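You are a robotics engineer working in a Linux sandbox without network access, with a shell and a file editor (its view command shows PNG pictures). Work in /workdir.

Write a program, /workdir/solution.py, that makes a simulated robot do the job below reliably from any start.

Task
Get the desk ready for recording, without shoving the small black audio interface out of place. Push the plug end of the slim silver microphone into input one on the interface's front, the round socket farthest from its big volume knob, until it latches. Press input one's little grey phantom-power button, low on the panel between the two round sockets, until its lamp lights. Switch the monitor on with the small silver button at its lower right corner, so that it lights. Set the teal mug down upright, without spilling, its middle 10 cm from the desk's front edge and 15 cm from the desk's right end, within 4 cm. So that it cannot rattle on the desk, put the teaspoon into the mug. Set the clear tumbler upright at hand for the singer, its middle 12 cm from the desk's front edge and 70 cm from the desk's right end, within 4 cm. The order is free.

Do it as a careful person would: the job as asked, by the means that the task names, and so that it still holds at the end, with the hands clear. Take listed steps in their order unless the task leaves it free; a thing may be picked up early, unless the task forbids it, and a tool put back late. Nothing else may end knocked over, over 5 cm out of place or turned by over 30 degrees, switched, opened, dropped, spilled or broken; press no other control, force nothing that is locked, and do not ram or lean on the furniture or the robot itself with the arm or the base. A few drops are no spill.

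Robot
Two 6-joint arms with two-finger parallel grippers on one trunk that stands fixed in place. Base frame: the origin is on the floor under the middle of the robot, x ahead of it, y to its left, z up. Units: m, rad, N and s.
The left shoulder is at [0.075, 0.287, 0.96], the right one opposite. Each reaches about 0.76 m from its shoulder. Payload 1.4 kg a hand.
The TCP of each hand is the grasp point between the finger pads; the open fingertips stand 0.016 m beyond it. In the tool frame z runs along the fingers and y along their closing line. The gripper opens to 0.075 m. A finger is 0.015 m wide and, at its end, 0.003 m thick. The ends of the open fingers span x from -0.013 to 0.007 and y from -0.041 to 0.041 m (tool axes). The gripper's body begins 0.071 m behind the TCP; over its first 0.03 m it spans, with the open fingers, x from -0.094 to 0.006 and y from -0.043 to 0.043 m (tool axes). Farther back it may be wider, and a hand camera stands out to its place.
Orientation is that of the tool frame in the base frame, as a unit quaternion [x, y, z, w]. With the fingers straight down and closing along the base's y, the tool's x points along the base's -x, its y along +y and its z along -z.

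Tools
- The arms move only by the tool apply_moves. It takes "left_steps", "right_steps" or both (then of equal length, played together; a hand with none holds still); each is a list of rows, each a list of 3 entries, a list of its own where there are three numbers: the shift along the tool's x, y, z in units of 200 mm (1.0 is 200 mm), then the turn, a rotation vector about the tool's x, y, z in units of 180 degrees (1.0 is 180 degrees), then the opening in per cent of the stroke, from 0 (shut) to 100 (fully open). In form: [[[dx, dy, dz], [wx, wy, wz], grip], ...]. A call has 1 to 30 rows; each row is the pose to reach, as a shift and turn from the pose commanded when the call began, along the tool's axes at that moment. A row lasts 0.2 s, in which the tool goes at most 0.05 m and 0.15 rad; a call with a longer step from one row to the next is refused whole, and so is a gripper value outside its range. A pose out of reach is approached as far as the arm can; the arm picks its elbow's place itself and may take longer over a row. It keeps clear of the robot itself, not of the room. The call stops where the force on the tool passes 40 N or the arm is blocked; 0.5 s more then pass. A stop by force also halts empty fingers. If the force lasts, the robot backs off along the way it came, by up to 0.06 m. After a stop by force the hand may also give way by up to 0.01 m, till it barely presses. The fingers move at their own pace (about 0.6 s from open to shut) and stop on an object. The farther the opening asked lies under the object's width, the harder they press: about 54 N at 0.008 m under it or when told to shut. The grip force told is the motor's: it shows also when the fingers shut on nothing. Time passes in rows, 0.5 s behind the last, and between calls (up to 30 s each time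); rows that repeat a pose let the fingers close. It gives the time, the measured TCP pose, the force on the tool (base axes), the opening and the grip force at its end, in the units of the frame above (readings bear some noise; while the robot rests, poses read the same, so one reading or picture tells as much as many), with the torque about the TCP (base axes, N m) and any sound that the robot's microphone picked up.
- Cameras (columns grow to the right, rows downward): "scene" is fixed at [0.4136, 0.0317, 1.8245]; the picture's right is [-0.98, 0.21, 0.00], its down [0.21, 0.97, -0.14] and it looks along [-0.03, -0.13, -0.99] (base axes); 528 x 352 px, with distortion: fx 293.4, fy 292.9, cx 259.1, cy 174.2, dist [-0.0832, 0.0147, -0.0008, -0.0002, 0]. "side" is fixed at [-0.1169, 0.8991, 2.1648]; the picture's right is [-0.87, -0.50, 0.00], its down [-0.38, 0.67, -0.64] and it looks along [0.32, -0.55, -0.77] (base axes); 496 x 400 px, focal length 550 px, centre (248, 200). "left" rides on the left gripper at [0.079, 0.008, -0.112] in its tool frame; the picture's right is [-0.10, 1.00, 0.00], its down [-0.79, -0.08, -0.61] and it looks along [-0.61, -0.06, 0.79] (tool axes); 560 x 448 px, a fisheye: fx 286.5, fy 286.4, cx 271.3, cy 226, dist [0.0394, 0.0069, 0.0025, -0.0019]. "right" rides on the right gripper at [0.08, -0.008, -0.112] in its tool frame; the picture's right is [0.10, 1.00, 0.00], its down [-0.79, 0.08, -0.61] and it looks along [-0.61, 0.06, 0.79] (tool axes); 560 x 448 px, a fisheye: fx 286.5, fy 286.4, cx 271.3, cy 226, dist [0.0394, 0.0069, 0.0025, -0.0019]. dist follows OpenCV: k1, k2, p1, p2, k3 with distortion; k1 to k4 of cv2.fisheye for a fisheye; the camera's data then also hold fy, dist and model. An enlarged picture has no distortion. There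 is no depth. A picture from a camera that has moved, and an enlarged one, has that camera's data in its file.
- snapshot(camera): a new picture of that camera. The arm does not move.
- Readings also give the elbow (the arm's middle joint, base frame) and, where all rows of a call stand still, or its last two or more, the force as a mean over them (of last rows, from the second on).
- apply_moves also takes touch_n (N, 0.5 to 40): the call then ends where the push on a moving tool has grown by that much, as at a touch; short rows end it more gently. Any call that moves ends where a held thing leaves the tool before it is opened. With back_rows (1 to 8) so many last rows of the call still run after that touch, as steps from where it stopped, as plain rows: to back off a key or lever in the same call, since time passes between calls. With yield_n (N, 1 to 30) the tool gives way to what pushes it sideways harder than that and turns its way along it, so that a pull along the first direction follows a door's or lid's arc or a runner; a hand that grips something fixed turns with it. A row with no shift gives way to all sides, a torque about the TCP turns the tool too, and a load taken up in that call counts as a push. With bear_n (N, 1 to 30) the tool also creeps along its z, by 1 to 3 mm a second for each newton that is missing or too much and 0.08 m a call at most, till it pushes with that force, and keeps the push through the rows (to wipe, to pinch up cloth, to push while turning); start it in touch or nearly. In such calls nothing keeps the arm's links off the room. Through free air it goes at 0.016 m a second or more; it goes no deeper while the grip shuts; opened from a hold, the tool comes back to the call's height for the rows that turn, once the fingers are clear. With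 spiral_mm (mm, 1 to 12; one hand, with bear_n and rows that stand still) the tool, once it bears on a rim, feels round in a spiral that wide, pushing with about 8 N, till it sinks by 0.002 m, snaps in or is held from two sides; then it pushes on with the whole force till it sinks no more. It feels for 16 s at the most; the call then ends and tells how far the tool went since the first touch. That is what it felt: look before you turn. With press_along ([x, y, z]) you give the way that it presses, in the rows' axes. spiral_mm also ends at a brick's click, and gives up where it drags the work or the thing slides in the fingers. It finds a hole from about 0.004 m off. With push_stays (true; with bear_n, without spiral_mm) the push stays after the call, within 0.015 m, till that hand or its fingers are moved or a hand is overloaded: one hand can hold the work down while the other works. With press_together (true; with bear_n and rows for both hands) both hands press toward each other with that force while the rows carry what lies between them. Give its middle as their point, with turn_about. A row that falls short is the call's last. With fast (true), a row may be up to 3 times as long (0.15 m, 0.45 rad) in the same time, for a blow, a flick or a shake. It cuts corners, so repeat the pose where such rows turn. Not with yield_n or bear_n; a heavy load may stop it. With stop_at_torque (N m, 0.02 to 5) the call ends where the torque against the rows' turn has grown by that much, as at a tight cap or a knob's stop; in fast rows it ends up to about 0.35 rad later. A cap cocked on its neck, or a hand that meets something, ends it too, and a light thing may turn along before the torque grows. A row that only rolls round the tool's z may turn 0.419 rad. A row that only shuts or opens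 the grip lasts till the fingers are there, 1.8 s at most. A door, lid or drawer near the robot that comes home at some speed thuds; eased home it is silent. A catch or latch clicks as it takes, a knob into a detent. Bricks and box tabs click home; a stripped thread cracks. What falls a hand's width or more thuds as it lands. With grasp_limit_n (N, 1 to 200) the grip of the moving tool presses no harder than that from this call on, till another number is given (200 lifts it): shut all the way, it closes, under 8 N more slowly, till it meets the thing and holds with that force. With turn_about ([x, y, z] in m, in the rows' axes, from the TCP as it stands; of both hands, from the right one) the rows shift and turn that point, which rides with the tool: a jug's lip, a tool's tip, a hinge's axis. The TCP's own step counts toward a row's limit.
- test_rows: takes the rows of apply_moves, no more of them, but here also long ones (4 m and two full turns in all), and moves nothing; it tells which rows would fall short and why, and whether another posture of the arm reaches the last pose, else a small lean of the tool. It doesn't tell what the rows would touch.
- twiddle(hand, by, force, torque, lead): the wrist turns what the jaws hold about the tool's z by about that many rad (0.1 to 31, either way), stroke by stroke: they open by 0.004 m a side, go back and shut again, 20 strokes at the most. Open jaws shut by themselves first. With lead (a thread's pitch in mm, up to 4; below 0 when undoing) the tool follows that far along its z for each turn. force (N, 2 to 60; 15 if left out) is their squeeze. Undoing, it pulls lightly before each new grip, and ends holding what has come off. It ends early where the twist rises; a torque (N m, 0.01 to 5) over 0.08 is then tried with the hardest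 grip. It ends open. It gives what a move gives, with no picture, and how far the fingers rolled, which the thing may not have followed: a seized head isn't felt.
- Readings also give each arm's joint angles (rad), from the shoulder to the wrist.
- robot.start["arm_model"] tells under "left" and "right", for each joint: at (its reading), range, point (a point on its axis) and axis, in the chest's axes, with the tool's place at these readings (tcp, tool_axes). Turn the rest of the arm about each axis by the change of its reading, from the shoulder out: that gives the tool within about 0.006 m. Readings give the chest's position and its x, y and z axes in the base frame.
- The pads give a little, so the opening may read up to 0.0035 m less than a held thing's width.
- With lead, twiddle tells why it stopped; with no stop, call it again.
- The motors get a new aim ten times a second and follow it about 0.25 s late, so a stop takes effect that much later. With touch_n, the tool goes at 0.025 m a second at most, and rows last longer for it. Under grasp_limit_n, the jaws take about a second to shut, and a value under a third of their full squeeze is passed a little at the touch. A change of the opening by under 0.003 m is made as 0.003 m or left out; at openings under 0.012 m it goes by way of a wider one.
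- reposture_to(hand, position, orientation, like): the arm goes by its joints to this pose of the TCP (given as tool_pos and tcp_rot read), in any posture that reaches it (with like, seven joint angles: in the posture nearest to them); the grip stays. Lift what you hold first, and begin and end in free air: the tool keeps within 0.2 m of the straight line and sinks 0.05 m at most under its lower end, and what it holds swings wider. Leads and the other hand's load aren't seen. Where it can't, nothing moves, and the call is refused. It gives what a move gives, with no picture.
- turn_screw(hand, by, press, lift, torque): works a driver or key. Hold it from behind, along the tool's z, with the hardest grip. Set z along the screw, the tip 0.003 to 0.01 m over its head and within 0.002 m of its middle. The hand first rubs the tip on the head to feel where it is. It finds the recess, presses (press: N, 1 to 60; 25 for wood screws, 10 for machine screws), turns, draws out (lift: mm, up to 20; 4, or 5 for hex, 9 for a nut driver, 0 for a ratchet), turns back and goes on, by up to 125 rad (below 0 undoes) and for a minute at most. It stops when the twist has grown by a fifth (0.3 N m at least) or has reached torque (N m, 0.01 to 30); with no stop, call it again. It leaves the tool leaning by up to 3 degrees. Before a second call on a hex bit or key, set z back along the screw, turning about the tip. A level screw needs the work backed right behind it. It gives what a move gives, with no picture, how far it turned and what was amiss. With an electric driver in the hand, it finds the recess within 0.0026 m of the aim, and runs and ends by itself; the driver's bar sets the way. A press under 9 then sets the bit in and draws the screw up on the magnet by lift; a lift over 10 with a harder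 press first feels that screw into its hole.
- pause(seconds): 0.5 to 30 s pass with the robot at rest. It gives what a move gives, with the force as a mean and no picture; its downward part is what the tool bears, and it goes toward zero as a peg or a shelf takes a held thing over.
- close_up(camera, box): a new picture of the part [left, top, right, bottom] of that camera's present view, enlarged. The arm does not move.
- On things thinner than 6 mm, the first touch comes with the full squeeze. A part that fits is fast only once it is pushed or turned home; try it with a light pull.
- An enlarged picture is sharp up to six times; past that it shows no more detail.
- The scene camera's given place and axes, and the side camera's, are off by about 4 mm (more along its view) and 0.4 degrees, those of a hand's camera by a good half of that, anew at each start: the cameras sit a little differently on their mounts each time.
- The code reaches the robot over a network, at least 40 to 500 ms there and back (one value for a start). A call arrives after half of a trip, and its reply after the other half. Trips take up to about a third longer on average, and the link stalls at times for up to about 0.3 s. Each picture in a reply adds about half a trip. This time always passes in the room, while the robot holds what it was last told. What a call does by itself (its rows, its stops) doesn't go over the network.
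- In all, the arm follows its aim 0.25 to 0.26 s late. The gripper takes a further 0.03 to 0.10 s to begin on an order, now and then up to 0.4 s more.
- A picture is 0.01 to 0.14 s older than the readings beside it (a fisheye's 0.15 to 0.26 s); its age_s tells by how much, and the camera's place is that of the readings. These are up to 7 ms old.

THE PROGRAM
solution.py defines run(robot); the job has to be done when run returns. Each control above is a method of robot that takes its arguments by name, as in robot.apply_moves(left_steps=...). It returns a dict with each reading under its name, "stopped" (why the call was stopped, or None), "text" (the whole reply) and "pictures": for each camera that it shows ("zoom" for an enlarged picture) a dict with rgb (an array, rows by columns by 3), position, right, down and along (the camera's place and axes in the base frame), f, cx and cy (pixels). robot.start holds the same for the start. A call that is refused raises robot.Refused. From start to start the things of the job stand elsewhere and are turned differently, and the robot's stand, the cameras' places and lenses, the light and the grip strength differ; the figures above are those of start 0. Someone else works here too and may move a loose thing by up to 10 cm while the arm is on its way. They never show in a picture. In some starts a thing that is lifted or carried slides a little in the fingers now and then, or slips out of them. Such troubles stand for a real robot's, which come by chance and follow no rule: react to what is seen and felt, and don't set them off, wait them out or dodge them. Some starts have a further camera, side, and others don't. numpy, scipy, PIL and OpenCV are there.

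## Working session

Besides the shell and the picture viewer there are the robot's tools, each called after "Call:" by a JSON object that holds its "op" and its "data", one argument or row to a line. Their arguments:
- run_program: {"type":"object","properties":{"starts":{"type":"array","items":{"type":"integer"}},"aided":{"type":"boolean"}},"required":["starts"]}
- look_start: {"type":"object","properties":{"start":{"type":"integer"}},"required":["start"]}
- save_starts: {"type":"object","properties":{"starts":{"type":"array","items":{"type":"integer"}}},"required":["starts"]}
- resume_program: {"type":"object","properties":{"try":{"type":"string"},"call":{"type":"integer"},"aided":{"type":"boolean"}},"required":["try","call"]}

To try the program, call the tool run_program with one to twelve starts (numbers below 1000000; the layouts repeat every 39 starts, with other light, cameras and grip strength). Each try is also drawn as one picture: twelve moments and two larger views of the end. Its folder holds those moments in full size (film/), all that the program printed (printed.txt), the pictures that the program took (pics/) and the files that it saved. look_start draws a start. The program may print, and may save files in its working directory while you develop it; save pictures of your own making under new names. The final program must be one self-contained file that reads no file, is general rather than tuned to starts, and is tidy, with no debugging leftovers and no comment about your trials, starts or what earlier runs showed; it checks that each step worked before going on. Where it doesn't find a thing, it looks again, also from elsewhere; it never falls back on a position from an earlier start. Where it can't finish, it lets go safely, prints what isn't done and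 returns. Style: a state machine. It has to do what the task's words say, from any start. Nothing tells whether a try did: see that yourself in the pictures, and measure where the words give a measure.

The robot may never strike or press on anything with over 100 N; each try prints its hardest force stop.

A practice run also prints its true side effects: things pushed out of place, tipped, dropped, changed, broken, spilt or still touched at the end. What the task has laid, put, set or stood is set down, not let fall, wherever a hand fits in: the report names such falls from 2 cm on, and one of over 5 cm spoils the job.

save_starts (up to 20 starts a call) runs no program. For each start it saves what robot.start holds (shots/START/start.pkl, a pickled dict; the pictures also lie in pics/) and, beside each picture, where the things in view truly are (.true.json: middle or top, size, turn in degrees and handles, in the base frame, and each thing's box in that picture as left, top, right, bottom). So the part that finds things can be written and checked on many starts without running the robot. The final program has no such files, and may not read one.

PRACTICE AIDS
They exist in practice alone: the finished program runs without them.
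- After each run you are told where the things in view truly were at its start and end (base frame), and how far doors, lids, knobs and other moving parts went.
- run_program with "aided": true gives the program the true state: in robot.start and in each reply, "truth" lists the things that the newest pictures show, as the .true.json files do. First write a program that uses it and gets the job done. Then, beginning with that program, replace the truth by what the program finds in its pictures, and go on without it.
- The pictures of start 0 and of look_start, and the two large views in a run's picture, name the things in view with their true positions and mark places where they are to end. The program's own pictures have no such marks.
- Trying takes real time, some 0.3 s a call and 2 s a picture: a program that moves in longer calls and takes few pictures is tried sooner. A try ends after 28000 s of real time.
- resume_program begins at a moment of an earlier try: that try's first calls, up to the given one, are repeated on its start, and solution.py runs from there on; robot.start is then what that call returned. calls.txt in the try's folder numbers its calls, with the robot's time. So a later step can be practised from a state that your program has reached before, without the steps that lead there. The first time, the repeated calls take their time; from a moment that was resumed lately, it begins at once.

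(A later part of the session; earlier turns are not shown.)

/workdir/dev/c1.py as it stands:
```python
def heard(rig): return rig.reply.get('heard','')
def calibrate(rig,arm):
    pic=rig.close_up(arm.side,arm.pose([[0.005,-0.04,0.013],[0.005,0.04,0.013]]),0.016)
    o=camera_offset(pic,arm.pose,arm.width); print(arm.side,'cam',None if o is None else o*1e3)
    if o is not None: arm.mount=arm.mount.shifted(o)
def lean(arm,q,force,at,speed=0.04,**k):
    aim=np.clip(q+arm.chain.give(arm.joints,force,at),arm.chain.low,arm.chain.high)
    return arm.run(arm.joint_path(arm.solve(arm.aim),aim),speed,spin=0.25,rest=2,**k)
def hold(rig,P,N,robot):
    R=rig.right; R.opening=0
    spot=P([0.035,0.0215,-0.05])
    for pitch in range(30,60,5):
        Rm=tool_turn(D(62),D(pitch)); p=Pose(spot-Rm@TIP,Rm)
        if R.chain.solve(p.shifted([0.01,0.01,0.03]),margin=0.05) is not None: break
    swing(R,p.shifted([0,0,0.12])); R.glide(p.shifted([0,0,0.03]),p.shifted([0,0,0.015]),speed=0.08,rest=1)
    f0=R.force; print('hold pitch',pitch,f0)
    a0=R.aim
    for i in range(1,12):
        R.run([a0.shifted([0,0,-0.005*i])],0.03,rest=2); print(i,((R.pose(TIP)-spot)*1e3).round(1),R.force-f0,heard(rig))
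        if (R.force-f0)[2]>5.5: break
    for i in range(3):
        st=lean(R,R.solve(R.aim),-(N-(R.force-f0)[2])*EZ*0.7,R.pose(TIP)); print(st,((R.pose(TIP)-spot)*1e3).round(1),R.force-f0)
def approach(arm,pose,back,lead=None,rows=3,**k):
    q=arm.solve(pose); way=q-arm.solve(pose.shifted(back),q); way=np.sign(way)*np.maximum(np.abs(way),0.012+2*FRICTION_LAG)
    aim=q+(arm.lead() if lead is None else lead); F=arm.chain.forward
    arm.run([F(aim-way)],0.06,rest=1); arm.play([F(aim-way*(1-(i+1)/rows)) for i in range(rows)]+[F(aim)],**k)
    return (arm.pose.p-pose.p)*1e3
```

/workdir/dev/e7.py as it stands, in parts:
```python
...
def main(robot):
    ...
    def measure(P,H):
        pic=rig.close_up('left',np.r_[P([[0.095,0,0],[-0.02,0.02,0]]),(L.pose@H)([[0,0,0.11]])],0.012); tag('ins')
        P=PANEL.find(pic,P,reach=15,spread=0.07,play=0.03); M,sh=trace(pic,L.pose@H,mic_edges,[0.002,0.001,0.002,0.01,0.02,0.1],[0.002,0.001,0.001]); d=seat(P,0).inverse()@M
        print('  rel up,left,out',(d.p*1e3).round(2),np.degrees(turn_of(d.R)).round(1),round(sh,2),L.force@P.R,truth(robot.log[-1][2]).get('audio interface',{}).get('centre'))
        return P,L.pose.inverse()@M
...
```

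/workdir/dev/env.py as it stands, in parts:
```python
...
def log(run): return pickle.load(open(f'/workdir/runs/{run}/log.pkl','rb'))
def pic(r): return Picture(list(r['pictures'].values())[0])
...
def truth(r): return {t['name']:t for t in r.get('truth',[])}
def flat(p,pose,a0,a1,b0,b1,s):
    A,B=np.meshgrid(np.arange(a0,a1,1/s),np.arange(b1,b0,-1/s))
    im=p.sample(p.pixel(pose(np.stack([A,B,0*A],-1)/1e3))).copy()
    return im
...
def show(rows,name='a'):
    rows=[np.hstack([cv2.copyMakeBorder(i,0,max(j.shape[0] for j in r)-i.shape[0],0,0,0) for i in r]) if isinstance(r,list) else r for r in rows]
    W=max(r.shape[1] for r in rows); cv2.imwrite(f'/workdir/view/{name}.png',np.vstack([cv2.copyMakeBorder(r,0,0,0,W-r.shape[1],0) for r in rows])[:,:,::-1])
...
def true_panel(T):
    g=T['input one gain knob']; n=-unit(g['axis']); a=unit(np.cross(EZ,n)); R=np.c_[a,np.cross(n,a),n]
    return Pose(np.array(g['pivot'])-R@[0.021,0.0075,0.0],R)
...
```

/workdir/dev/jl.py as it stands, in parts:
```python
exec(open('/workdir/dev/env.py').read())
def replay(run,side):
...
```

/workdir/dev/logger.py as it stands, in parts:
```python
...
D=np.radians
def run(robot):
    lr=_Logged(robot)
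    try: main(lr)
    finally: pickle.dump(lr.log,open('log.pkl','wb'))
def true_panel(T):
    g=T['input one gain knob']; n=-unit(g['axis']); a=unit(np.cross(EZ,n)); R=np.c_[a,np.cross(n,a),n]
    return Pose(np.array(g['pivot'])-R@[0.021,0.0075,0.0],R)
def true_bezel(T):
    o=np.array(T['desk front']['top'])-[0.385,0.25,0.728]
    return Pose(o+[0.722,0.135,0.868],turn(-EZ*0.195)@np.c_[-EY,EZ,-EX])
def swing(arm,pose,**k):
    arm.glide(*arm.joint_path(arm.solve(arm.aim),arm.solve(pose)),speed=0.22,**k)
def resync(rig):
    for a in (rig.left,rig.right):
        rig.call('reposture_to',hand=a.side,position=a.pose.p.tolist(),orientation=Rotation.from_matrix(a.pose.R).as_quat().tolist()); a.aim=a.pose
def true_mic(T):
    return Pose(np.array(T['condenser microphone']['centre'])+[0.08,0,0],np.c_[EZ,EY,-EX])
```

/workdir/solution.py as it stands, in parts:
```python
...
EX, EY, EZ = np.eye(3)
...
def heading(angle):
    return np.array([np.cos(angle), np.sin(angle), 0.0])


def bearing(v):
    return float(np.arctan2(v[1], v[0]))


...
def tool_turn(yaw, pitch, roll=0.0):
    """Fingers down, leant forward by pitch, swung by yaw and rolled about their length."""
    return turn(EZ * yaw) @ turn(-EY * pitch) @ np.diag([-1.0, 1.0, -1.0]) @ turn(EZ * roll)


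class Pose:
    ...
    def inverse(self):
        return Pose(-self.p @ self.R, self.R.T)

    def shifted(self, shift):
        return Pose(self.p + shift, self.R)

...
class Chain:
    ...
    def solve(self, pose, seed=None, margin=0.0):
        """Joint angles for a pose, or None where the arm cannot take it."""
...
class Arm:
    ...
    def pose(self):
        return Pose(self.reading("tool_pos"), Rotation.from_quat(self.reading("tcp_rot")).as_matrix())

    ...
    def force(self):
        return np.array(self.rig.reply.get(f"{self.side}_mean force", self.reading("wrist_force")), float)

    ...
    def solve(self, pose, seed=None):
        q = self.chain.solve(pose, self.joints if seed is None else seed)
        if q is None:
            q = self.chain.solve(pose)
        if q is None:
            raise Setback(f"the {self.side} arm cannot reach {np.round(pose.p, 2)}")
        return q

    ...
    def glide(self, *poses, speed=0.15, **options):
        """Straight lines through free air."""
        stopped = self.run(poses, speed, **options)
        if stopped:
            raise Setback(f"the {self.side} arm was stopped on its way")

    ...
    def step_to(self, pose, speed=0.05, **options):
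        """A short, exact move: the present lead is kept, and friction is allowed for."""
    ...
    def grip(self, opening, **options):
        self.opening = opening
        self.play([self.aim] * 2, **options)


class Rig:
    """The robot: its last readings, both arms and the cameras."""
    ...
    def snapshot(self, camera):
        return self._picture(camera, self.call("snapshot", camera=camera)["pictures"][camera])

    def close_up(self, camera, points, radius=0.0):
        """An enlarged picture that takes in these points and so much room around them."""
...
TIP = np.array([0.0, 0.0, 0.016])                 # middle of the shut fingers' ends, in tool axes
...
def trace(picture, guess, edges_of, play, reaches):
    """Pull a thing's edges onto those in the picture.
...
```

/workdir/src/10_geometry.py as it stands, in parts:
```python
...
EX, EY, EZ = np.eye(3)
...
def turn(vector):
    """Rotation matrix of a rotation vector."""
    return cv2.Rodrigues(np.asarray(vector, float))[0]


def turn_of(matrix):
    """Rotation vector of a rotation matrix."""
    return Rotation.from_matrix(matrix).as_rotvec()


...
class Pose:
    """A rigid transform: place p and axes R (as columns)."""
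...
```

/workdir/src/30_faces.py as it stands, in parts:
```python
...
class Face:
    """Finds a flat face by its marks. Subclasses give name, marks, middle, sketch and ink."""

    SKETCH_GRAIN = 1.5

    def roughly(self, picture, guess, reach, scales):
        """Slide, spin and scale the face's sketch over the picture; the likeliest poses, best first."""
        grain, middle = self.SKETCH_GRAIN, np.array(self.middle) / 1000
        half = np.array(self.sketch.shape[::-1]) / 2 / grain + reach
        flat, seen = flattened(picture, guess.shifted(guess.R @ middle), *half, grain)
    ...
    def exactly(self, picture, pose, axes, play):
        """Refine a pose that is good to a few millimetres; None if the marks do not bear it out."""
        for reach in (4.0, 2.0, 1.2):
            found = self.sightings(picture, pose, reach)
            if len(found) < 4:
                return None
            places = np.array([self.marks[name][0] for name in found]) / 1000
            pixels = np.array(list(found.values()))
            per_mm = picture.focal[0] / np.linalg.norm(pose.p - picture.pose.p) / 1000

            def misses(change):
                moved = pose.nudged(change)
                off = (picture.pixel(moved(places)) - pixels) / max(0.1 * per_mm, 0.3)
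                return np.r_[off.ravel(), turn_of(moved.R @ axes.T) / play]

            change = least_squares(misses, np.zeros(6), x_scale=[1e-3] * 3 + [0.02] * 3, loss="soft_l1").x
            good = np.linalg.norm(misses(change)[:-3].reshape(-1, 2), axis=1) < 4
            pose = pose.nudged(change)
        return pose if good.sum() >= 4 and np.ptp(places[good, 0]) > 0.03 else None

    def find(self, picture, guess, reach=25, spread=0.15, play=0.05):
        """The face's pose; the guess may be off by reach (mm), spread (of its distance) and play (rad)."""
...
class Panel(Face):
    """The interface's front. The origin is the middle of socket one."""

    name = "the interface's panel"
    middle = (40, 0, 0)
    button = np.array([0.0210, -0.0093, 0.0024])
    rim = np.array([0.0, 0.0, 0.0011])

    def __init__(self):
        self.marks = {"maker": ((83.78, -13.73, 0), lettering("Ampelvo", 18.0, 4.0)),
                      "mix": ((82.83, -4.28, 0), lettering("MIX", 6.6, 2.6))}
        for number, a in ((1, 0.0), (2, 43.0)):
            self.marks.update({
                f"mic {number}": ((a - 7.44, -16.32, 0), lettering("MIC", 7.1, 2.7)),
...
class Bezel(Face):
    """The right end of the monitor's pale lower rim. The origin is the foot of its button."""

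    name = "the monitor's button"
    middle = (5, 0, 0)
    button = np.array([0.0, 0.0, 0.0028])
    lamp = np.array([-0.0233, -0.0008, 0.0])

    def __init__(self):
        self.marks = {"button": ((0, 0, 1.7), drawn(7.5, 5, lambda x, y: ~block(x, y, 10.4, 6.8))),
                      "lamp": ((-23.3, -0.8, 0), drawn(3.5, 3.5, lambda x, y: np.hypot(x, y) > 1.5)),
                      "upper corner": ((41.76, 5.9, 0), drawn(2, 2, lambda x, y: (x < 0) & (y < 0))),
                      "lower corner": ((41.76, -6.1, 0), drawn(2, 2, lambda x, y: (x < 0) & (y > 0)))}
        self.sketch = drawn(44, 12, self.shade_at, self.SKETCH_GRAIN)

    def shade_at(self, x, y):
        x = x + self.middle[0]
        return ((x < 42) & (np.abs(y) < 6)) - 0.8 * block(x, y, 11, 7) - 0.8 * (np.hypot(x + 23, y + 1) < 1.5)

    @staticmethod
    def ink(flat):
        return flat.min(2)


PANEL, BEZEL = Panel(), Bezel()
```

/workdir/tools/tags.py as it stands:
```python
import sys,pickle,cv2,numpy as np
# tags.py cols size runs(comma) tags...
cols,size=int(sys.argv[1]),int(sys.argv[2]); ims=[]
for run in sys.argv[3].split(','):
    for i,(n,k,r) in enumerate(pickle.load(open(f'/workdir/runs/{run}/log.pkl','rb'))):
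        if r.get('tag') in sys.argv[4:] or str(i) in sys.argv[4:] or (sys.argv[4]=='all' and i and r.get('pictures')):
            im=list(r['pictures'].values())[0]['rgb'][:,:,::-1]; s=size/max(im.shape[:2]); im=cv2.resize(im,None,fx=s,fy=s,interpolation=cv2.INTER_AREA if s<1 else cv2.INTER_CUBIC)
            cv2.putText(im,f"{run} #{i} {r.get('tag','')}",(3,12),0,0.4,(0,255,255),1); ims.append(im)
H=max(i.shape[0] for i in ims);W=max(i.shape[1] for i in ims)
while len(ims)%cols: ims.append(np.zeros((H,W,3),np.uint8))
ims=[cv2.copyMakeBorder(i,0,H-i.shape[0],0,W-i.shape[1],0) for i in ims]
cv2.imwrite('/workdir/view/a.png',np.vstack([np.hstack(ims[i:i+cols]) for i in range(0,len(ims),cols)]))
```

Call:
{"op": "run_program", "data": {
  "starts": [3],
  "aided": true
}}

```text
start 3: the program crashed; ended at 118 s after 79 calls; force stops 0; side effects: interface is still touched; picture: runs/012_start3/film.png
truly, at the start (base frame, m): audio interface middle [0.555, -0.057, 0.761], turned -84.0 degrees; mug middle [0.483, -0.253, 0.775], turned -113.0 degrees; desk front top [0.385, 0.25, 0.728], turned -90.0 degrees; teaspoon middle [0.317, -0.22, 0.735], turned -112.0 degrees; tumbler middle [0.419, 0.319, 0.774], turned 52.0 degrees; condenser microphone middle [0.332, 0.2, 0.738], turned -90.0 degrees; input one gain knob middle [0.48, 0.003, 0.78], turned to 0.0 degrees (shut 0.0, open 270.0); input two gain knob middle [0.484, -0.04, 0.781], turned to 0.0 degrees (shut 0.0, open 270.0); monitor mix knob middle [0.487, -0.059, 0.78], turned to 135.0 degrees (shut 0.0, open 270.0); memory card middle [0.546, 0.182, 0.729], turned -78.0 degrees; enter key middle [0.584, 0.24, 0.736], slid to -0.0 (shut 0.0, open 0.002); keypad point key middle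 [0.584, 0.258, 0.736], slid to -0.0 (shut 0.0, open 0.002); main volume knob middle [0.492, -0.129, 0.776], turned to 45.0 degrees (shut 0.0, open 270.0); keypad zero key middle [0.583, 0.284, 0.736], slid to -0.0 (shut 0.0, open 0.002); keypad equals key middle [0.603, 0.241, 0.738], slid to -0.0 (shut 0.0, open 0.002); keypad three key middle [0.603, 0.258, 0.738], slid to -0.0 (shut 0.0, open 0.002)
truly, at the end (base frame, m): audio interface middle [0.566, -0.065, 0.762], turned -95.0 degrees; monitor power button middle [0.721, 0.135, 0.868], slid to -0.0 (shut 0.0, open 0.002); mug middle [0.483, -0.253, 0.775], turned -113.0 degrees; desk front top [0.385, 0.25, 0.728], turned -90.0 degrees; teaspoon middle [0.317, -0.22, 0.735], turned -112.0 degrees; tumbler middle [0.419, 0.319, 0.774], turned 52.0 degrees; input two release tab middle [0.5, -0.013, 0.773], turned to -0.0 degrees (shut 0.0, open 30.0); input one gain knob middle [0.501, 0.008, 0.763], turned to 2.7 degrees (shut 0.0, open 270.0); input two gain knob middle [0.497, -0.034, 0.768], turned to 0.0 degrees (shut 0.0, open 270.0); input one release tab middle [0.504, 0.03, 0.768], turned to -0.0 degrees (shut 0.0, open 30.0); monitor mix knob middle [0.496, -0.053, 0.769], turned to 135.0 degrees (shut 0.0, open 270.0); main volume knob middle [0.489, -0.124, 0.772], turned to 45.0 degrees (shut 0.0, open 270.0); usb stick middle [0.629, 0.178, 0.732], turned -105.0 degrees; headphone volume knob middle [0.487, -0.152, 0.783], turned to 0.0 degrees (shut 0.0, open 270.0); clear key middle [0.659, 0.242, 0.742], slid to -0.0 (shut 0.0, open 0.002); headphone plug middle [0.498, -0.154, 0.756], turned -94.0 degrees
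truly, parts that move: input one gain knob turns from 0 (shut) to 270 (open) degrees: 0 at the start, 0 to 2.8 on the way, 2.7 at the end; input two gain knob turns from 0 (shut) to 270 (open) degrees: 0 at the start, 0 to 0 on the way, 0 at the end; monitor mix knob turns from 0 (shut) to 270 (open) degrees: 135 at the start, 135 to 135 on the way, 135 at the end; enter key slides from 0 (shut) to 2 (open) mm: -0 at the start, -0 to -0 on the way, -0 at the end; keypad point key slides from 0 (shut) to 2 (open) mm: -0 at the start, -0 to -0 on the way, -0 at the end; main volume knob turns from 0 (shut) to 270 (open) degrees: 45 at the start, 45 to 45 on the way, 45 at the end; keypad zero key slides from 0 (shut) to 2 (open) mm: -0 at the start, -0 to -0 on the way, -0 at the end; keypad equals key slides from 0 (shut) to 2 (open) mm: -0 at the start, -0 to -0 on the way, -0 at the end
left cam [-0.7034 -1.2172 -1.0517]
right cam [ 2.66    1.2593 -0.8626]
hold pitch 30 [3.9 1.7 1.3]
1 [ 2.3  0.7 19.3] [-4.12 -1.69  0.37] 
2 [ 1.9  0.8 13.8] [-4.55 -2.17  0.77] 
3 [1.8 0.4 8.5] [-4.38 -2.01  0.26] 
4 [2.5 1.  3.5] [-2.56 -1.19  0.73] 
5 [2.5 1.4 1.2] [-4.38 -2.31  1.9 ] 
6 [3.7 2.2 0.9] [-5.45 -2.81  2.38] 
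7 [ 6.   3.3 -0. ] [-3.93 -1.46  3.15] 
8 [ 7.4  4.4 -0.7] [-4.41 -1.97  4.28] 
9 [ 9.1  6.1 -1.5] [-4.73 -2.19  5.1 ] 
10 [10.4  7.7 -3. ] [-5.09 -2.36  6.07] 
None [ 5.6  8.4 -8.3] [-5.54 -2.09 12.31]
None [ 5.3  8.4 -9. ] [-5.14 -2.11 14.76]
None [ 5.1  8.3 -9.4] [-7.01 -3.35 15.31]
{'name': 'audio interface', 'centre': [0.551, -0.053, 0.762], 'size': [0.213, 0.043, 0.129], 'yaw': -85.0, 'tilt': 90, 'foot_top_z': [0.728, 0.796]}
{'name': 'audio interface', 'centre': [0.551, -0.053, 0.762], 'size': [0.213, 0.043, 0.129], 'yaw': -85.0, 'tilt': 90, 'foot_top_z': [0.728, 0.796]}
rows 2
[ 1.  -0.5  1.1] [-7. 15. -4. -1. -6. -8.]
[-0.8 -0.3 -1.9] [-7.  7. -5. 10. -1. -8.]
[-0.2  0.3 -0.6] [-8. 10. -4. -4. -5. -8.]
[1.1 0.6 0.5] [-4.  6. -4. 11. -2. -3.]
[-0.  -1.3  1.3] [ -9.  10.  -1.  -0.  -8. -13.]
rows 4
[-1.   1.8 -0.8] [ -7.  11.  -8.   5.  -7. -11.]
[-0.4 -1.7  0.7] [ -8.  13.  -7.   1.  -2. -10.]
[ 0.7  0.9 -0.7] [-7.  8. -6.  9. -5. -7.]
[-0.1 -0.2  0.9] [-8. 11. -7.  6. -7. -9.]
[-0.1 -0.5 -0.6] [ -9.  10.  -5.   3.  -6. -11.]
rows 7
[-0.4  0.3  0.2] [ -9.  13.  -7.   0.  -6. -10.]
[ 1.1  0.  -0.1] [-6. 12. -3. -2. -4. -8.]
[-0.4  0.7  0.4] [-6. 13. -7.  2. -6. -6.]
[-0.7 -0.3 -1.1] [-8. 12. -7. -1. -6. -9.]
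[ 0.4  0.4 -0.1] [ -7.  10.  -6.   2.  -7. -12.]
[-0.2381  0.0548  0.2251]
press click [ 0.9678  1.4679 -2.0162]
back 
[ 0.3619  2.3548 -1.7749]
press click [-0.9714  0.5964 -2.1985]
back 
[ 0.8621  3.5062 -0.8228]
Traceback (most recent call last):
  File "solution.py", line 669, in run
    try: main(lr)
         ~~~~^^^^
  File "solution.py", line 740, in main
    pic=rig.close_up('left',B([0.01,0,0]),0.05); tag('mon'); B=BEZEL.find(pic,B); print(approach(L,at(B,gap),B.R[:,2]*0.01))
                                                               ~~~~~~~~~~^^^^^^^
  File "solution.py", line 458, in find
    raise Setback(f"{self.name} is not in sight")
<run_path>.Setback: the monitor's button is not in sight
```

```bash
cd /workdir && python tools/tags.py 3 480 012_start3 48p mon
```

```text
(no output)
```

View /workdir/view/a.png

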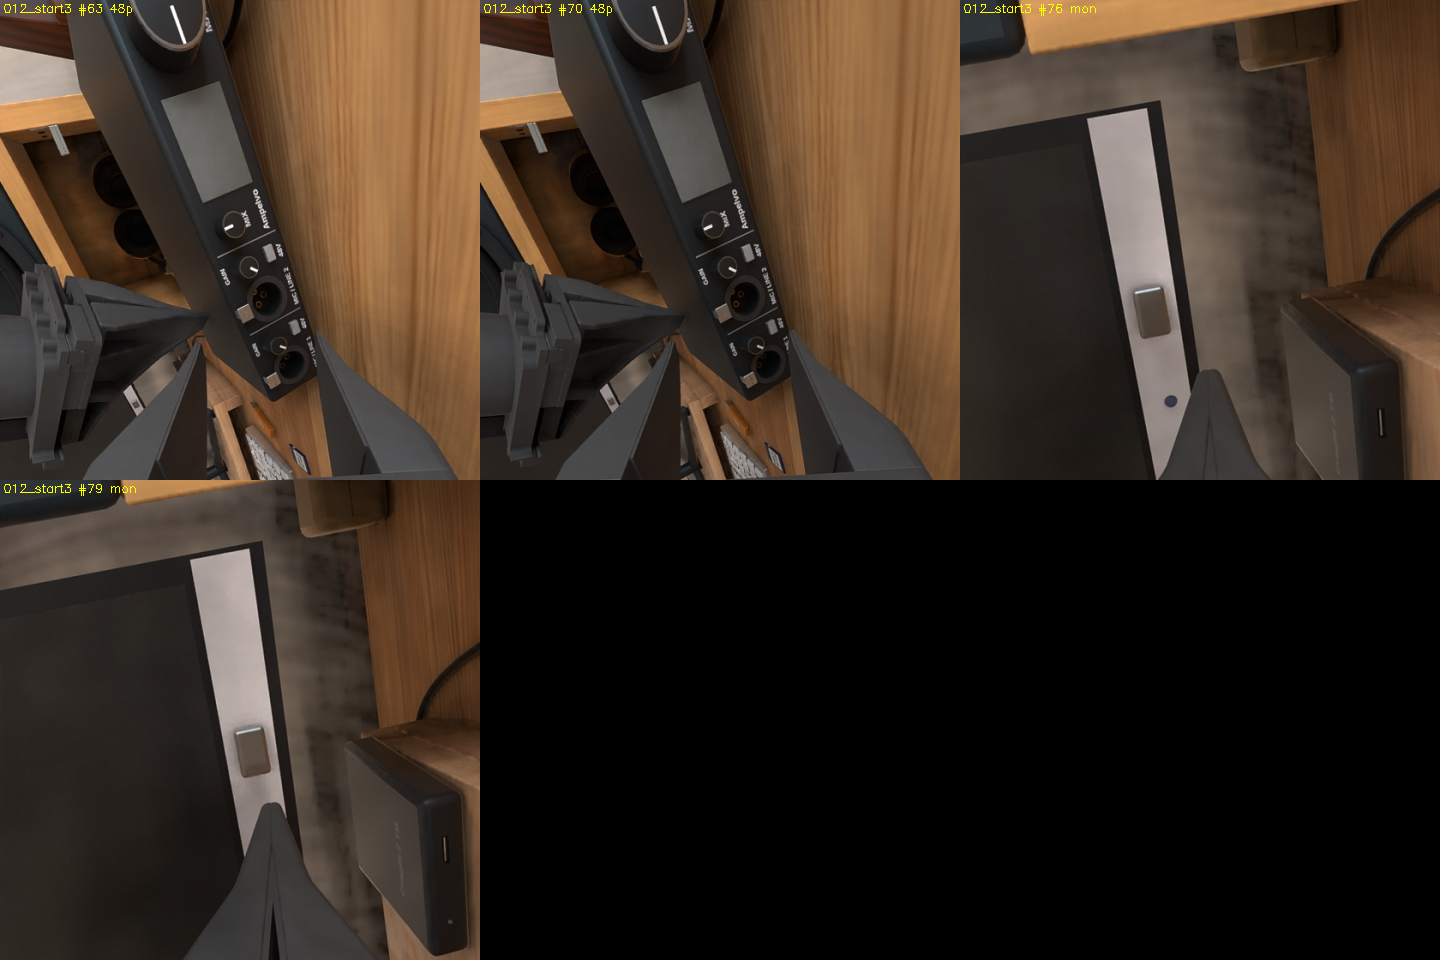

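```bash
cd /workdir && cat > dev/t.py <<'E'
exec(open('/workdir/dev/env.py').read())
Lg=log('012_start3'); ims=[]
T=truth(Lg[0][2]); P=true_panel(T); P=Pose(P.p-[0.003,0.005,0.0205],turn(-EX*0.15)@turn(turn_of(np.c_[P.R[:,0],EZ,np.cross(P.R[:,0],EZ)])))
idx=[i for i,(n,k,r) in enumerate(Lg) if r.get('tag') in('48','48p')]; print(idx)
for i in idx[1:]:
    p=pic(Lg[i][2]); P=PANEL.find(p,P,play=0.2); ims.append(flat(p,P,-18,140,-24,24,8)); print(P.p,P.R[:,0],P.R[:,2])
ims.append(np.clip(128+4*(ims[1].astype(int)-ims[2]),0,255).astype(np.uint8))
show([cv2.resize(i,None,fx=0.75,fy=0.75,interpolation=cv2.INTER_AREA) for i in ims])
E
python dev/t.py
```

```text
[25, 27, 63, 70]
[0.4747 0.0234 0.7586] [ 0.1029 -0.9786  0.1781] [-0.9941 -0.1072 -0.0152]
[0.4742 0.0219 0.76  ] [ 0.0958 -0.9791  0.1795] [-0.9949 -0.0999 -0.014 ]
[0.4747 0.0219 0.7597] [ 0.0937 -0.9791  0.1804] [-0.9951 -0.0976 -0.0129]
```

View /workdir/view/a.png

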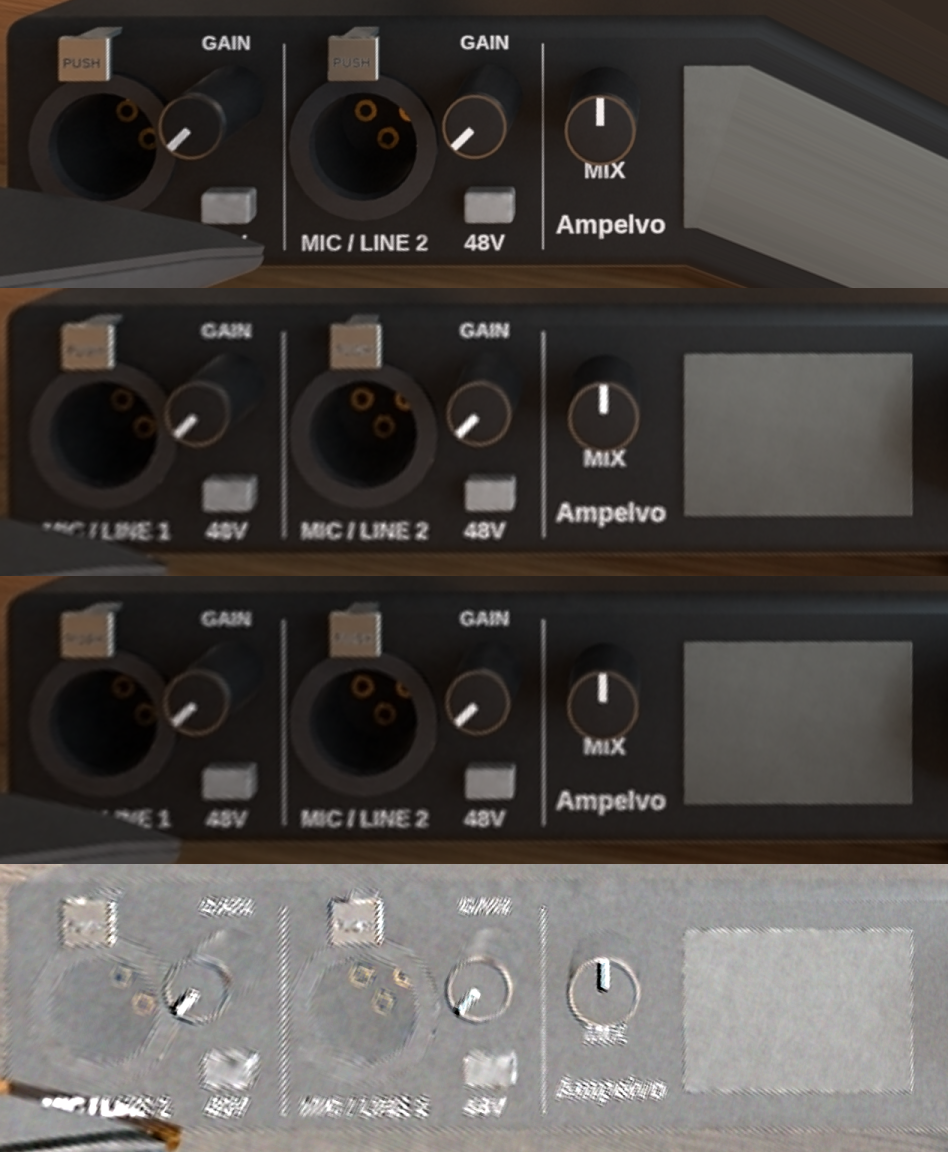

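```bash
cd /workdir
python - <<'E'
s=open('/workdir/src/30_faces.py').read()
s=s.replace("if len(found) < 4:","if len(found) < self.enough:").replace("good.sum() >= 4","good.sum() >= self.enough")
s=s.replace('''    middle = (40, 0, 0)\n''','''    middle, enough = (40, 0, 0), 4\n''').replace('''    middle = (5, 0, 0)\n''','''    middle, enough = (5, 0, 0), 3\n''').replace("marks, middle, sketch and ink","marks, enough (of them), middle, sketch and ink")
open('/workdir/src/30_faces.py','w').write(s)
E
cat > dev/e9.py <<'E'
def box(rig,robot):
    rig.snapshot('scene'); t=truth(robot.log[-1][2]).get('audio interface'); return t and (t['centre'],t['yaw'],t['tilt'])
def main(robot):
    rig=Rig(robot); T=truth(robot.start); L,R=rig.left,rig.right
    def tag(t): robot.log[-1][2]['tag']=t
    resync(rig)
    P=true_panel(T); R.opening=0
    spot=P([0.13,0.0215,-0.03]); Rm=tool_turn(D(20),D(30)); p=Pose(spot-Rm@TIP,Rm)
    swing(R,p.shifted([0,0,0.12])); R.glide(p.shifted([0,0,0.03]),p.shifted([0,0,0.015]),speed=0.08,rest=1)
    f0=R.force; a0=R.aim; z=R.pose.p[2]
    for i in range(1,12):
        R.run([a0.shifted([0,0,-0.005*i])],0.03,rest=2); print(i,((R.pose(TIP)-spot)*1e3).round(1),R.force-f0,heard(rig))
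        if z-R.pose.p[2]<0.002 and i>1: break
        z=R.pose.p[2]
    print(box(rig,robot)); z0=R.pose.p[2]
    for i in range(8):
        st=lean(R,R.solve(R.aim),-2*EZ,R.pose(TIP)); print(st,((R.pose(TIP)-spot)*1e3).round(1),R.force-f0,heard(rig),box(rig,robot))
        if z0-R.pose.p[2]>0.010: break
    R.glide(R.aim.shifted([0,0,0.08]),speed=0.06); print(box(rig,robot))
E
cat src/*.py dev/logger.py dev/c1.py dev/e9.py > solution.py
```

```text
(no output)
```

Call:
{"op": "run_program", "data": {
  "starts": [0,4],
  "aided": true
}}

```text
start 0: the program ran to its end; ended at 36 s after 29 calls; force stops 0; side effects: none; picture: runs/013_start0/film.png
truly, at the start (base frame, m): audio interface middle [0.555, -0.057, 0.761], turned -84.0 degrees; mug middle [0.394, -0.339, 0.775], turned 103.0 degrees; desk front top [0.385, 0.25, 0.728], turned -90.0 degrees; teaspoon middle [0.336, -0.147, 0.735], turned 14.0 degrees; tumbler middle [0.449, 0.307, 0.774], turned -91.0 degrees; condenser microphone middle [0.332, 0.2, 0.738], turned -90.0 degrees; input one gain knob middle [0.48, 0.003, 0.78], turned to 0.0 degrees (shut 0.0, open 270.0); input two gain knob middle [0.484, -0.04, 0.781], turned to 0.0 degrees (shut 0.0, open 270.0); monitor mix knob middle [0.487, -0.059, 0.78], turned to 135.0 degrees (shut 0.0, open 270.0); main volume knob middle [0.492, -0.129, 0.776], turned to 45.0 degrees (shut 0.0, open 270.0); memory card middle [0.546, 0.182, 0.729], turned -78.0 degrees; headphone volume knob middle [0.497, -0.158, 0.783], turned to 0.0 degrees (shut 0.0, open 270.0); headphone plug middle [0.502, -0.158, 0.755], turned -84.0 degrees
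truly, at the end (base frame, m): audio interface middle [0.541, -0.078, 0.753], turned -78.0 degrees; input one phantom power button middle [0.463, -0.026, 0.744], slid to -0.0 (shut 0.0, open 0.002); mug middle [0.394, -0.339, 0.775], turned 103.0 degrees; desk front top [0.385, 0.25, 0.728], turned -90.0 degrees; teaspoon middle [0.336, -0.147, 0.735], turned 14.0 degrees; tumbler middle [0.449, 0.307, 0.774], turned -91.0 degrees; main volume knob middle [0.484, -0.157, 0.757], turned to 45.0 degrees (shut 0.0, open 270.0); monitor mix knob middle [0.471, -0.087, 0.761], turned to 135.0 degrees (shut 0.0, open 270.0); headphone volume knob middle [0.49, -0.185, 0.764], turned to 0.0 degrees (shut 0.0, open 270.0); input two gain knob middle [0.467, -0.068, 0.762], turned to 0.0 degrees (shut 0.0, open 270.0); headphone plug middle [0.498, -0.176, 0.742], turned -83.0 degrees; input two phantom power button middle [0.471, -0.068, 0.744], slid to -0.0 (shut 0.0, open 0.002); input two release tab middle [0.464, -0.048, 0.77], turned to -0.0 degrees (shut 0.0, open 30.0); input one gain knob middle [0.458, -0.026, 0.761], turned to 0.0 degrees (shut 0.0, open 270.0); input one release tab middle [0.455, -0.005, 0.769], turned to -0.0 degrees (shut 0.0, open 30.0); condenser microphone middle [0.332, 0.2, 0.738], turned -90.0 degrees
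truly, parts that move: input one gain knob turns from 0 (shut) to 270 (open) degrees: 0 at the start, 0 to 0 on the way, 0 at the end; input two gain knob turns from 0 (shut) to 270 (open) degrees: 0 at the start, 0 to 0 on the way, 0 at the end; monitor mix knob turns from 0 (shut) to 270 (open) degrees: 135 at the start, 135 to 135 on the way, 135 at the end; main volume knob turns from 0 (shut) to 270 (open) degrees: 45 at the start, 45 to 45 on the way, 45 at the end; headphone volume knob turns from 0 (shut) to 270 (open) degrees: 0 at the start, 0 to 0 on the way, 0 at the end; right speaker power switch turns from -11 (shut) to 11 (open) degrees: -11 at the start, -11 to -11 on the way, -11 at the end; input one phantom power button slides from 0 (shut) to 2 (open) mm: -0 at the start, -0 to -0 on the way, -0 at the end; input two phantom power button slides from 0 (shut) to 2 (open) mm: -0 at the start, -0 to -0 on the way, -0 at the end
1 [ 2.   1.5 17.5] [-1.38 -0.5  -0.19] 
2 [ 1.4  0.7 11.9] [-0.97 -0.61 -0.46] 
3 [2.1 1.1 6.8] [-1.39 -0.47 -0.04] 
4 [2.2 1.4 3.3] [-0.96 -0.66 -0.42] 
5 [ 3.   1.9 -0.5] [-2.54 -1.18  0.64] 
6 [ 5.2  2.5 -1.1] [-4.28 -1.67  0.85] 
([0.555, -0.057, 0.761], -84.0, 81)
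None [ 5.   1.9 -2.1] [-3.71 -1.88  3.28]  ([0.555, -0.057, 0.761], -84.0, 81)
None [ 4.3  2.4 -3. ] [-1.5  -0.91  6.15]  ([0.555, -0.057, 0.76], -84.0, 82)
None [ 4.5  1.2 -3.5] [-2.16 -0.88  7.37]  ([0.555, -0.057, 0.76], -84.0, 82)
None [ 3.7  1.4 -4.1] [-5.03 -1.92  8.79]  ([0.555, -0.057, 0.76], -84.0, 82)
None [ 3.2  1.2 -5. ] [-2.31 -1.06 10.96]  ([0.555, -0.057, 0.76], -84.0, 82)
None [ 2.4  1.4 -5.3] [-2.88 -1.22 12.85]  ([0.555, -0.057, 0.759], -84.0, 82)
None [ 1.8  0.1 -6.4] [-4.89 -2.11 14.62]  ([0.555, -0.057, 0.759], -84.0, 83)
None [ 0.8  0.2 -7.1] [-3.48 -1.42 16.34]  ([0.555, -0.057, 0.759], -84.0, 83)
([0.541, -0.078, 0.753], -78.0, 89)

start 4: the program crashed; ended at 2 s after 2 calls; force stops 0; side effects: none; picture: runs/013_start4/film.png
truly, at the start (base frame, m): audio interface middle [0.555, -0.057, 0.761], turned -84.0 degrees; mug middle [0.429, -0.234, 0.775], turned -149.0 degrees; desk front top [0.385, 0.25, 0.728], turned -90.0 degrees; teaspoon middle [0.315, -0.277, 0.735], turned 86.0 degrees; tumbler middle [0.484, 0.251, 0.774], turned -27.0 degrees; condenser microphone middle [0.332, 0.2, 0.738], turned -90.0 degrees; headphone volume knob middle [0.497, -0.158, 0.783], turned to 0.0 degrees (shut 0.0, open 270.0); main volume knob middle [0.492, -0.129, 0.776], turned to 45.0 degrees (shut 0.0, open 270.0); monitor mix knob middle [0.487, -0.059, 0.78], turned to 135.0 degrees (shut 0.0, open 270.0); input two gain knob middle [0.484, -0.04, 0.781], turned to 0.0 degrees (shut 0.0, open 270.0); headphone plug middle [0.502, -0.158, 0.755], turned -84.0 degrees; memory card middle [0.546, 0.182, 0.729], turned -78.0 degrees; enter key middle [0.584, 0.24, 0.736], slid to -0.0 (shut 0.0, open 0.002); keypad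 point key middle [0.584, 0.258, 0.736], slid to -0.0 (shut 0.0, open 0.002); keypad zero key middle [0.583, 0.284, 0.736], slid to -0.0 (shut 0.0, open 0.002); keypad equals key middle [0.603, 0.241, 0.738], slid to -0.0 (shut 0.0, open 0.002)
truly, at the end (base frame, m): audio interface middle [0.555, -0.057, 0.761], turned -84.0 degrees; mug middle [0.429, -0.234, 0.775], turned -149.0 degrees; desk front top [0.385, 0.25, 0.728], turned -90.0 degrees; teaspoon middle [0.315, -0.277, 0.735], turned 86.0 degrees; tumbler middle [0.484, 0.251, 0.774], turned -27.0 degrees; condenser microphone middle [0.332, 0.2, 0.738], turned -90.0 degrees; headphone volume knob middle [0.497, -0.158, 0.783], turned to 0.0 degrees (shut 0.0, open 270.0); main volume knob middle [0.492, -0.129, 0.776], turned to 45.0 degrees (shut 0.0, open 270.0); monitor mix knob middle [0.487, -0.059, 0.78], turned to 135.0 degrees (shut 0.0, open 270.0); input two gain knob middle [0.484, -0.04, 0.781], turned to 0.0 degrees (shut 0.0, open 270.0); headphone plug middle [0.502, -0.158, 0.755], turned -84.0 degrees; memory card middle [0.546, 0.182, 0.729], turned -78.0 degrees; enter key middle [0.584, 0.24, 0.736], slid to -0.0 (shut 0.0, open 0.002); keypad point key middle [0.584, 0.258, 0.736], slid to -0.0 (shut 0.0, open 0.002); keypad zero key middle [0.583, 0.284, 0.736], slid to -0.0 (shut 0.0, open 0.002); keypad equals key middle [0.603, 0.241, 0.738], slid to -0.0 (shut 0.0, open 0.002)
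truly, parts that move: headphone volume knob turns from 0 (shut) to 270 (open) degrees: 0 at the start, 0 to 0 on the way, 0 at the end; main volume knob turns from 0 (shut) to 270 (open) degrees: 45 at the start, 45 to 45 on the way, 45 at the end; monitor mix knob turns from 0 (shut) to 270 (open) degrees: 135 at the start, 135 to 135 on the way, 135 at the end; input two gain knob turns from 0 (shut) to 270 (open) degrees: 0 at the start, 0 to 0 on the way, 0 at the end; enter key slides from 0 (shut) to 2 (open) mm: -0 at the start, -0 to -0 on the way, -0 at the end; keypad point key slides from 0 (shut) to 2 (open) mm: -0 at the start, -0 to -0 on the way, -0 at the end; keypad zero key slides from 0 (shut) to 2 (open) mm: -0 at the start, -0 to -0 on the way, -0 at the end; keypad equals key slides from 0 (shut) to 2 (open) mm: -0 at the start, -0 to -0 on the way, -0 at the end
Traceback (most recent call last):
  File "solution.py", line 669, in run
    try: main(lr)
         ~~~~^^^^
  File "solution.py", line 717, in main
    P=true_panel(T); R.opening=0
  File "solution.py", line 672, in true_panel
    g=T['input one gain knob']; n=-unit(g['axis']); a=unit(np.cross(EZ,n)); R=np.c_[a,np.cross(n,a),n]
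      ~^^^^^^^^^^^^^^^^^^^^^^^
KeyError: 'input one gain knob'
```

```bash
cd /workdir
python - <<'E'
for f in ('dev/env.py','dev/logger.py'):
    s=open('/workdir/'+f).read()
    i=s.index('def true_panel'); j=s.index('def true_bezel')
    s=s[:i]+'''def true_panel(T):
    g=T['audio interface']; a=heading(np.radians(g['yaw'])); R=turn(-a*np.radians(g['tilt']-90)*-1*-1)@np.c_[a,EZ,np.cross(a,EZ)] if 0 else turn(a*np.radians(g['tilt']-90))@np.c_[a,EZ,np.cross(a,EZ)]
    return Pose(np.array(g['centre'])-R@[0.0895,0.0005,-0.0645],R)
'''.replace("turn(-a*np.radians(g['tilt']-90)*-1*-1)@np.c_[a,EZ,np.cross(a,EZ)] if 0 else ","")+s[j:]
    open('/workdir/'+f,'w').write(s)
exec(open('/workdir/dev/env.py').read())
P=true_panel(truth(log('010_start0')[0][2])); print(P.p,P.R)
s=open('/workdir/dev/c1.py').read()
i=s.index('def hold'); j=s.index('def approach')
s=s[:i]+'''def box(rig,robot):
    rig.snapshot('scene'); t=truth(robot.log[-1][2]).get('audio interface'); return t and (t['centre'],t['yaw'],t['tilt'])
def hold(rig,P,N,robot):
    R=rig.right; R.opening=0
    spot=P([0.03,0.0215,-0.05])
    for pitch in range(30,60,5):
        Rm=tool_turn(D(62),D(pitch)); p=Pose(spot-Rm@TIP,Rm)
        if R.chain.solve(p.shifted([0.01,0.01,0.03]),margin=0.05) is not None: break
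    swing(R,p.shifted([0,0,0.12])); R.glide(p.shifted([0,0,0.035]),speed=0.08); R.glide(p.shifted([0,0,0.02]),speed=0.03,rest=2)
    f0=R.force; a0=R.aim; z0=R.pose.p[2]; lead=R.lead()
    for i in range(1,12):
        R.run([a0.shifted([0,0,-0.004*i])],0.03,rest=1)
        if R.pose.p[2]-(z0-0.004*i)>0.004: break
    print('touch',((R.pose(TIP)-spot)*1e3).round(1),R.force-f0)
    for f in (2,3,4,6,9,14,N):
        st=lean(R,R.joints+lead,-f*EZ,R.pose(TIP)); print(f,st,((R.pose(TIP)-spot)*1e3).round(1),R.force-f0)
    print(box(rig,robot)); return lead
'''+s[j:]
open('/workdir/dev/c1.py','w').write(s)
E
cat > dev/e10.py <<'E'
def main(robot):
    rig=Rig(robot); T=truth(robot.start); L,R=rig.left,rig.right
    def tag(t): robot.log[-1][2]['tag']=t
    resync(rig)
    for a in (L,): swing(a,Pose([0.0,a.sign*0.62,1.0],tool_turn(a.sign*D(120),0))); calibrate(rig,a); tag('cal')
    P=true_panel(T)
    rlead=hold(rig,P,20,robot)
    P=Pose(P.p-[0.003,0,0.018],turn(-EX*0.05)@np.c_[P.R[:,0],EZ,np.cross(P.R[:,0],EZ)])
    M=true_mic(T); L.opening=0.045
    H=Pose([0,0,0],tool_turn(0,D(35)).T)@Pose([0.06,0,-0.008],np.c_[EZ,EY,-EX])
    def grasp(M):
        Rm=tool_turn(bearing(-M.R[:,2]),D(35)); return Pose(M([0,0,0.058])+[0,0,0.008],Rm)
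    swing(L,grasp(M).shifted([0,0,0.13])); L.glide(grasp(M).shifted([0,0,0.05]),rest=1)
    for dz in (0.022,0.0):
        pic=rig.close_up('left',M([[0,0,0.0],[0,0,0.14]]),0.025); tag('mic'); M,sh=trace(pic,M,mic_edges,[0.008,0.008,0.008,0.05,0.05,0.2],[0.012,0.006,0.003,0.0015,0.001]); print('mic',M.p,sh)
        L.step_to(grasp(M).shifted([0,0,dz]),rest=1)
    print('miss',(L.pose.p-grasp(M).p)*1e3); H=L.pose.inverse()@M
    L.grip(0); print(L.width)
    L.glide(L.aim.shifted([0,0,0.04]),speed=0.06,rest=1)
    pic=rig.close_up('left',(L.pose@H)([[0,0,0.0],[0,0,0.12]]),0.03); tag('mic'); M,sh=trace(pic,L.pose@H,mic_edges,[0.004,0.003,0.004,0.02,0.04,0.2],[0.005,0.003,0.0015,0.001,0.001]); d=H.inverse()@L.pose.inverse()@M; print('in hand',d.p*1e3,np.degrees(turn_of(d.R)),sh); H=L.pose.inverse()@M; print(H.p,H.R)
    seat=lambda P,gap: P@Pose([0,0,gap],np.c_[EY,-EX,EZ])
    L.glide((seat(P,0.06)@H.inverse()).shifted([0,0,0.03]),(seat(P,0.04)@H.inverse()).shifted([0,0,0.008]),speed=0.1,rest=1)
    def measure(P,H,play=0.03):
        pic=rig.close_up('left',np.r_[P([[0.095,0,0],[-0.02,0.02,0]]),(L.pose@H)([[0,0,0.11]])],0.012); tag('ins')
        P=PANEL.find(pic,P,reach=20,spread=0.07,play=play); M,sh=trace(pic,L.pose@H,mic_edges,[0.002,0.001,0.002,0.01,0.02,0.1],[0.002,0.001,0.001]); d=seat(P,0).inverse()@M
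        t=truth(robot.log[-1][2])
        print('  rel up,left,out',(d.p*1e3).round(2),np.degrees(turn_of(d.R)).round(1),round(sh,2),(L.force@P.R).round(1),t.get('audio interface',{}).get('centre'),t.get('condenser microphone',{}).get('centre'),heard(rig))
        return P,L.pose.inverse()@M,d
    P,H,d=measure(P,H,0.1); L.step_to(seat(P,0.02)@H.inverse(),rest=1)
    for gap in (0.012,0.004,0.004,0.004,0.004):
        P,H,d=measure(P,H)
        if np.hypot(*d.p[:2])<0.0006 and d.p[2]<0.006: break
        approach(L,seat(P,gap)@H.inverse(),P.R[:,2]*0.010,rows=7)
    lead=L.lead()
    L.run([L.aim.shifted(-P.R[:,2]*0.006)],0.01,rest=2); P,H,d=measure(P,H)
    for f in (3,6,9,12,15,18,21,24):
        M=L.pose@H; want=Pose(M.p-P.R[:,2]*0.001,seat(P,0).R)@H.inverse()
        st=lean(L,L.solve(want)+lead,-f*P.R[:,2],M.p); print(f,st); h=heard(rig); P,H,d=measure(P,H)
        if h or st: break
    lean(L,L.joints+lead,0*EZ,L.pose.p); P,H,d=measure(P,H)
    lean(L,L.joints+lead,5*P.R[:,2],(L.pose@H).p); P,H,d=measure(P,H)
    lean(L,L.joints+lead,0*EZ,L.pose.p); L.grip(0.04); L.glide(L.aim.shifted([-0.01,0,0.035]),speed=0.05,rest=1); rig.close_up('left',P([0.03,0,0.02]),0.07); tag('end')
E
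cat src/*.py dev/logger.py dev/c1.py dev/e10.py > solution.py
```

```text
[0.4822 0.0253 0.7706] [[ 0.1045  0.1556 -0.9823]
 [-0.9945  0.0164 -0.1032]
 [-0.      0.9877  0.1564]]
```

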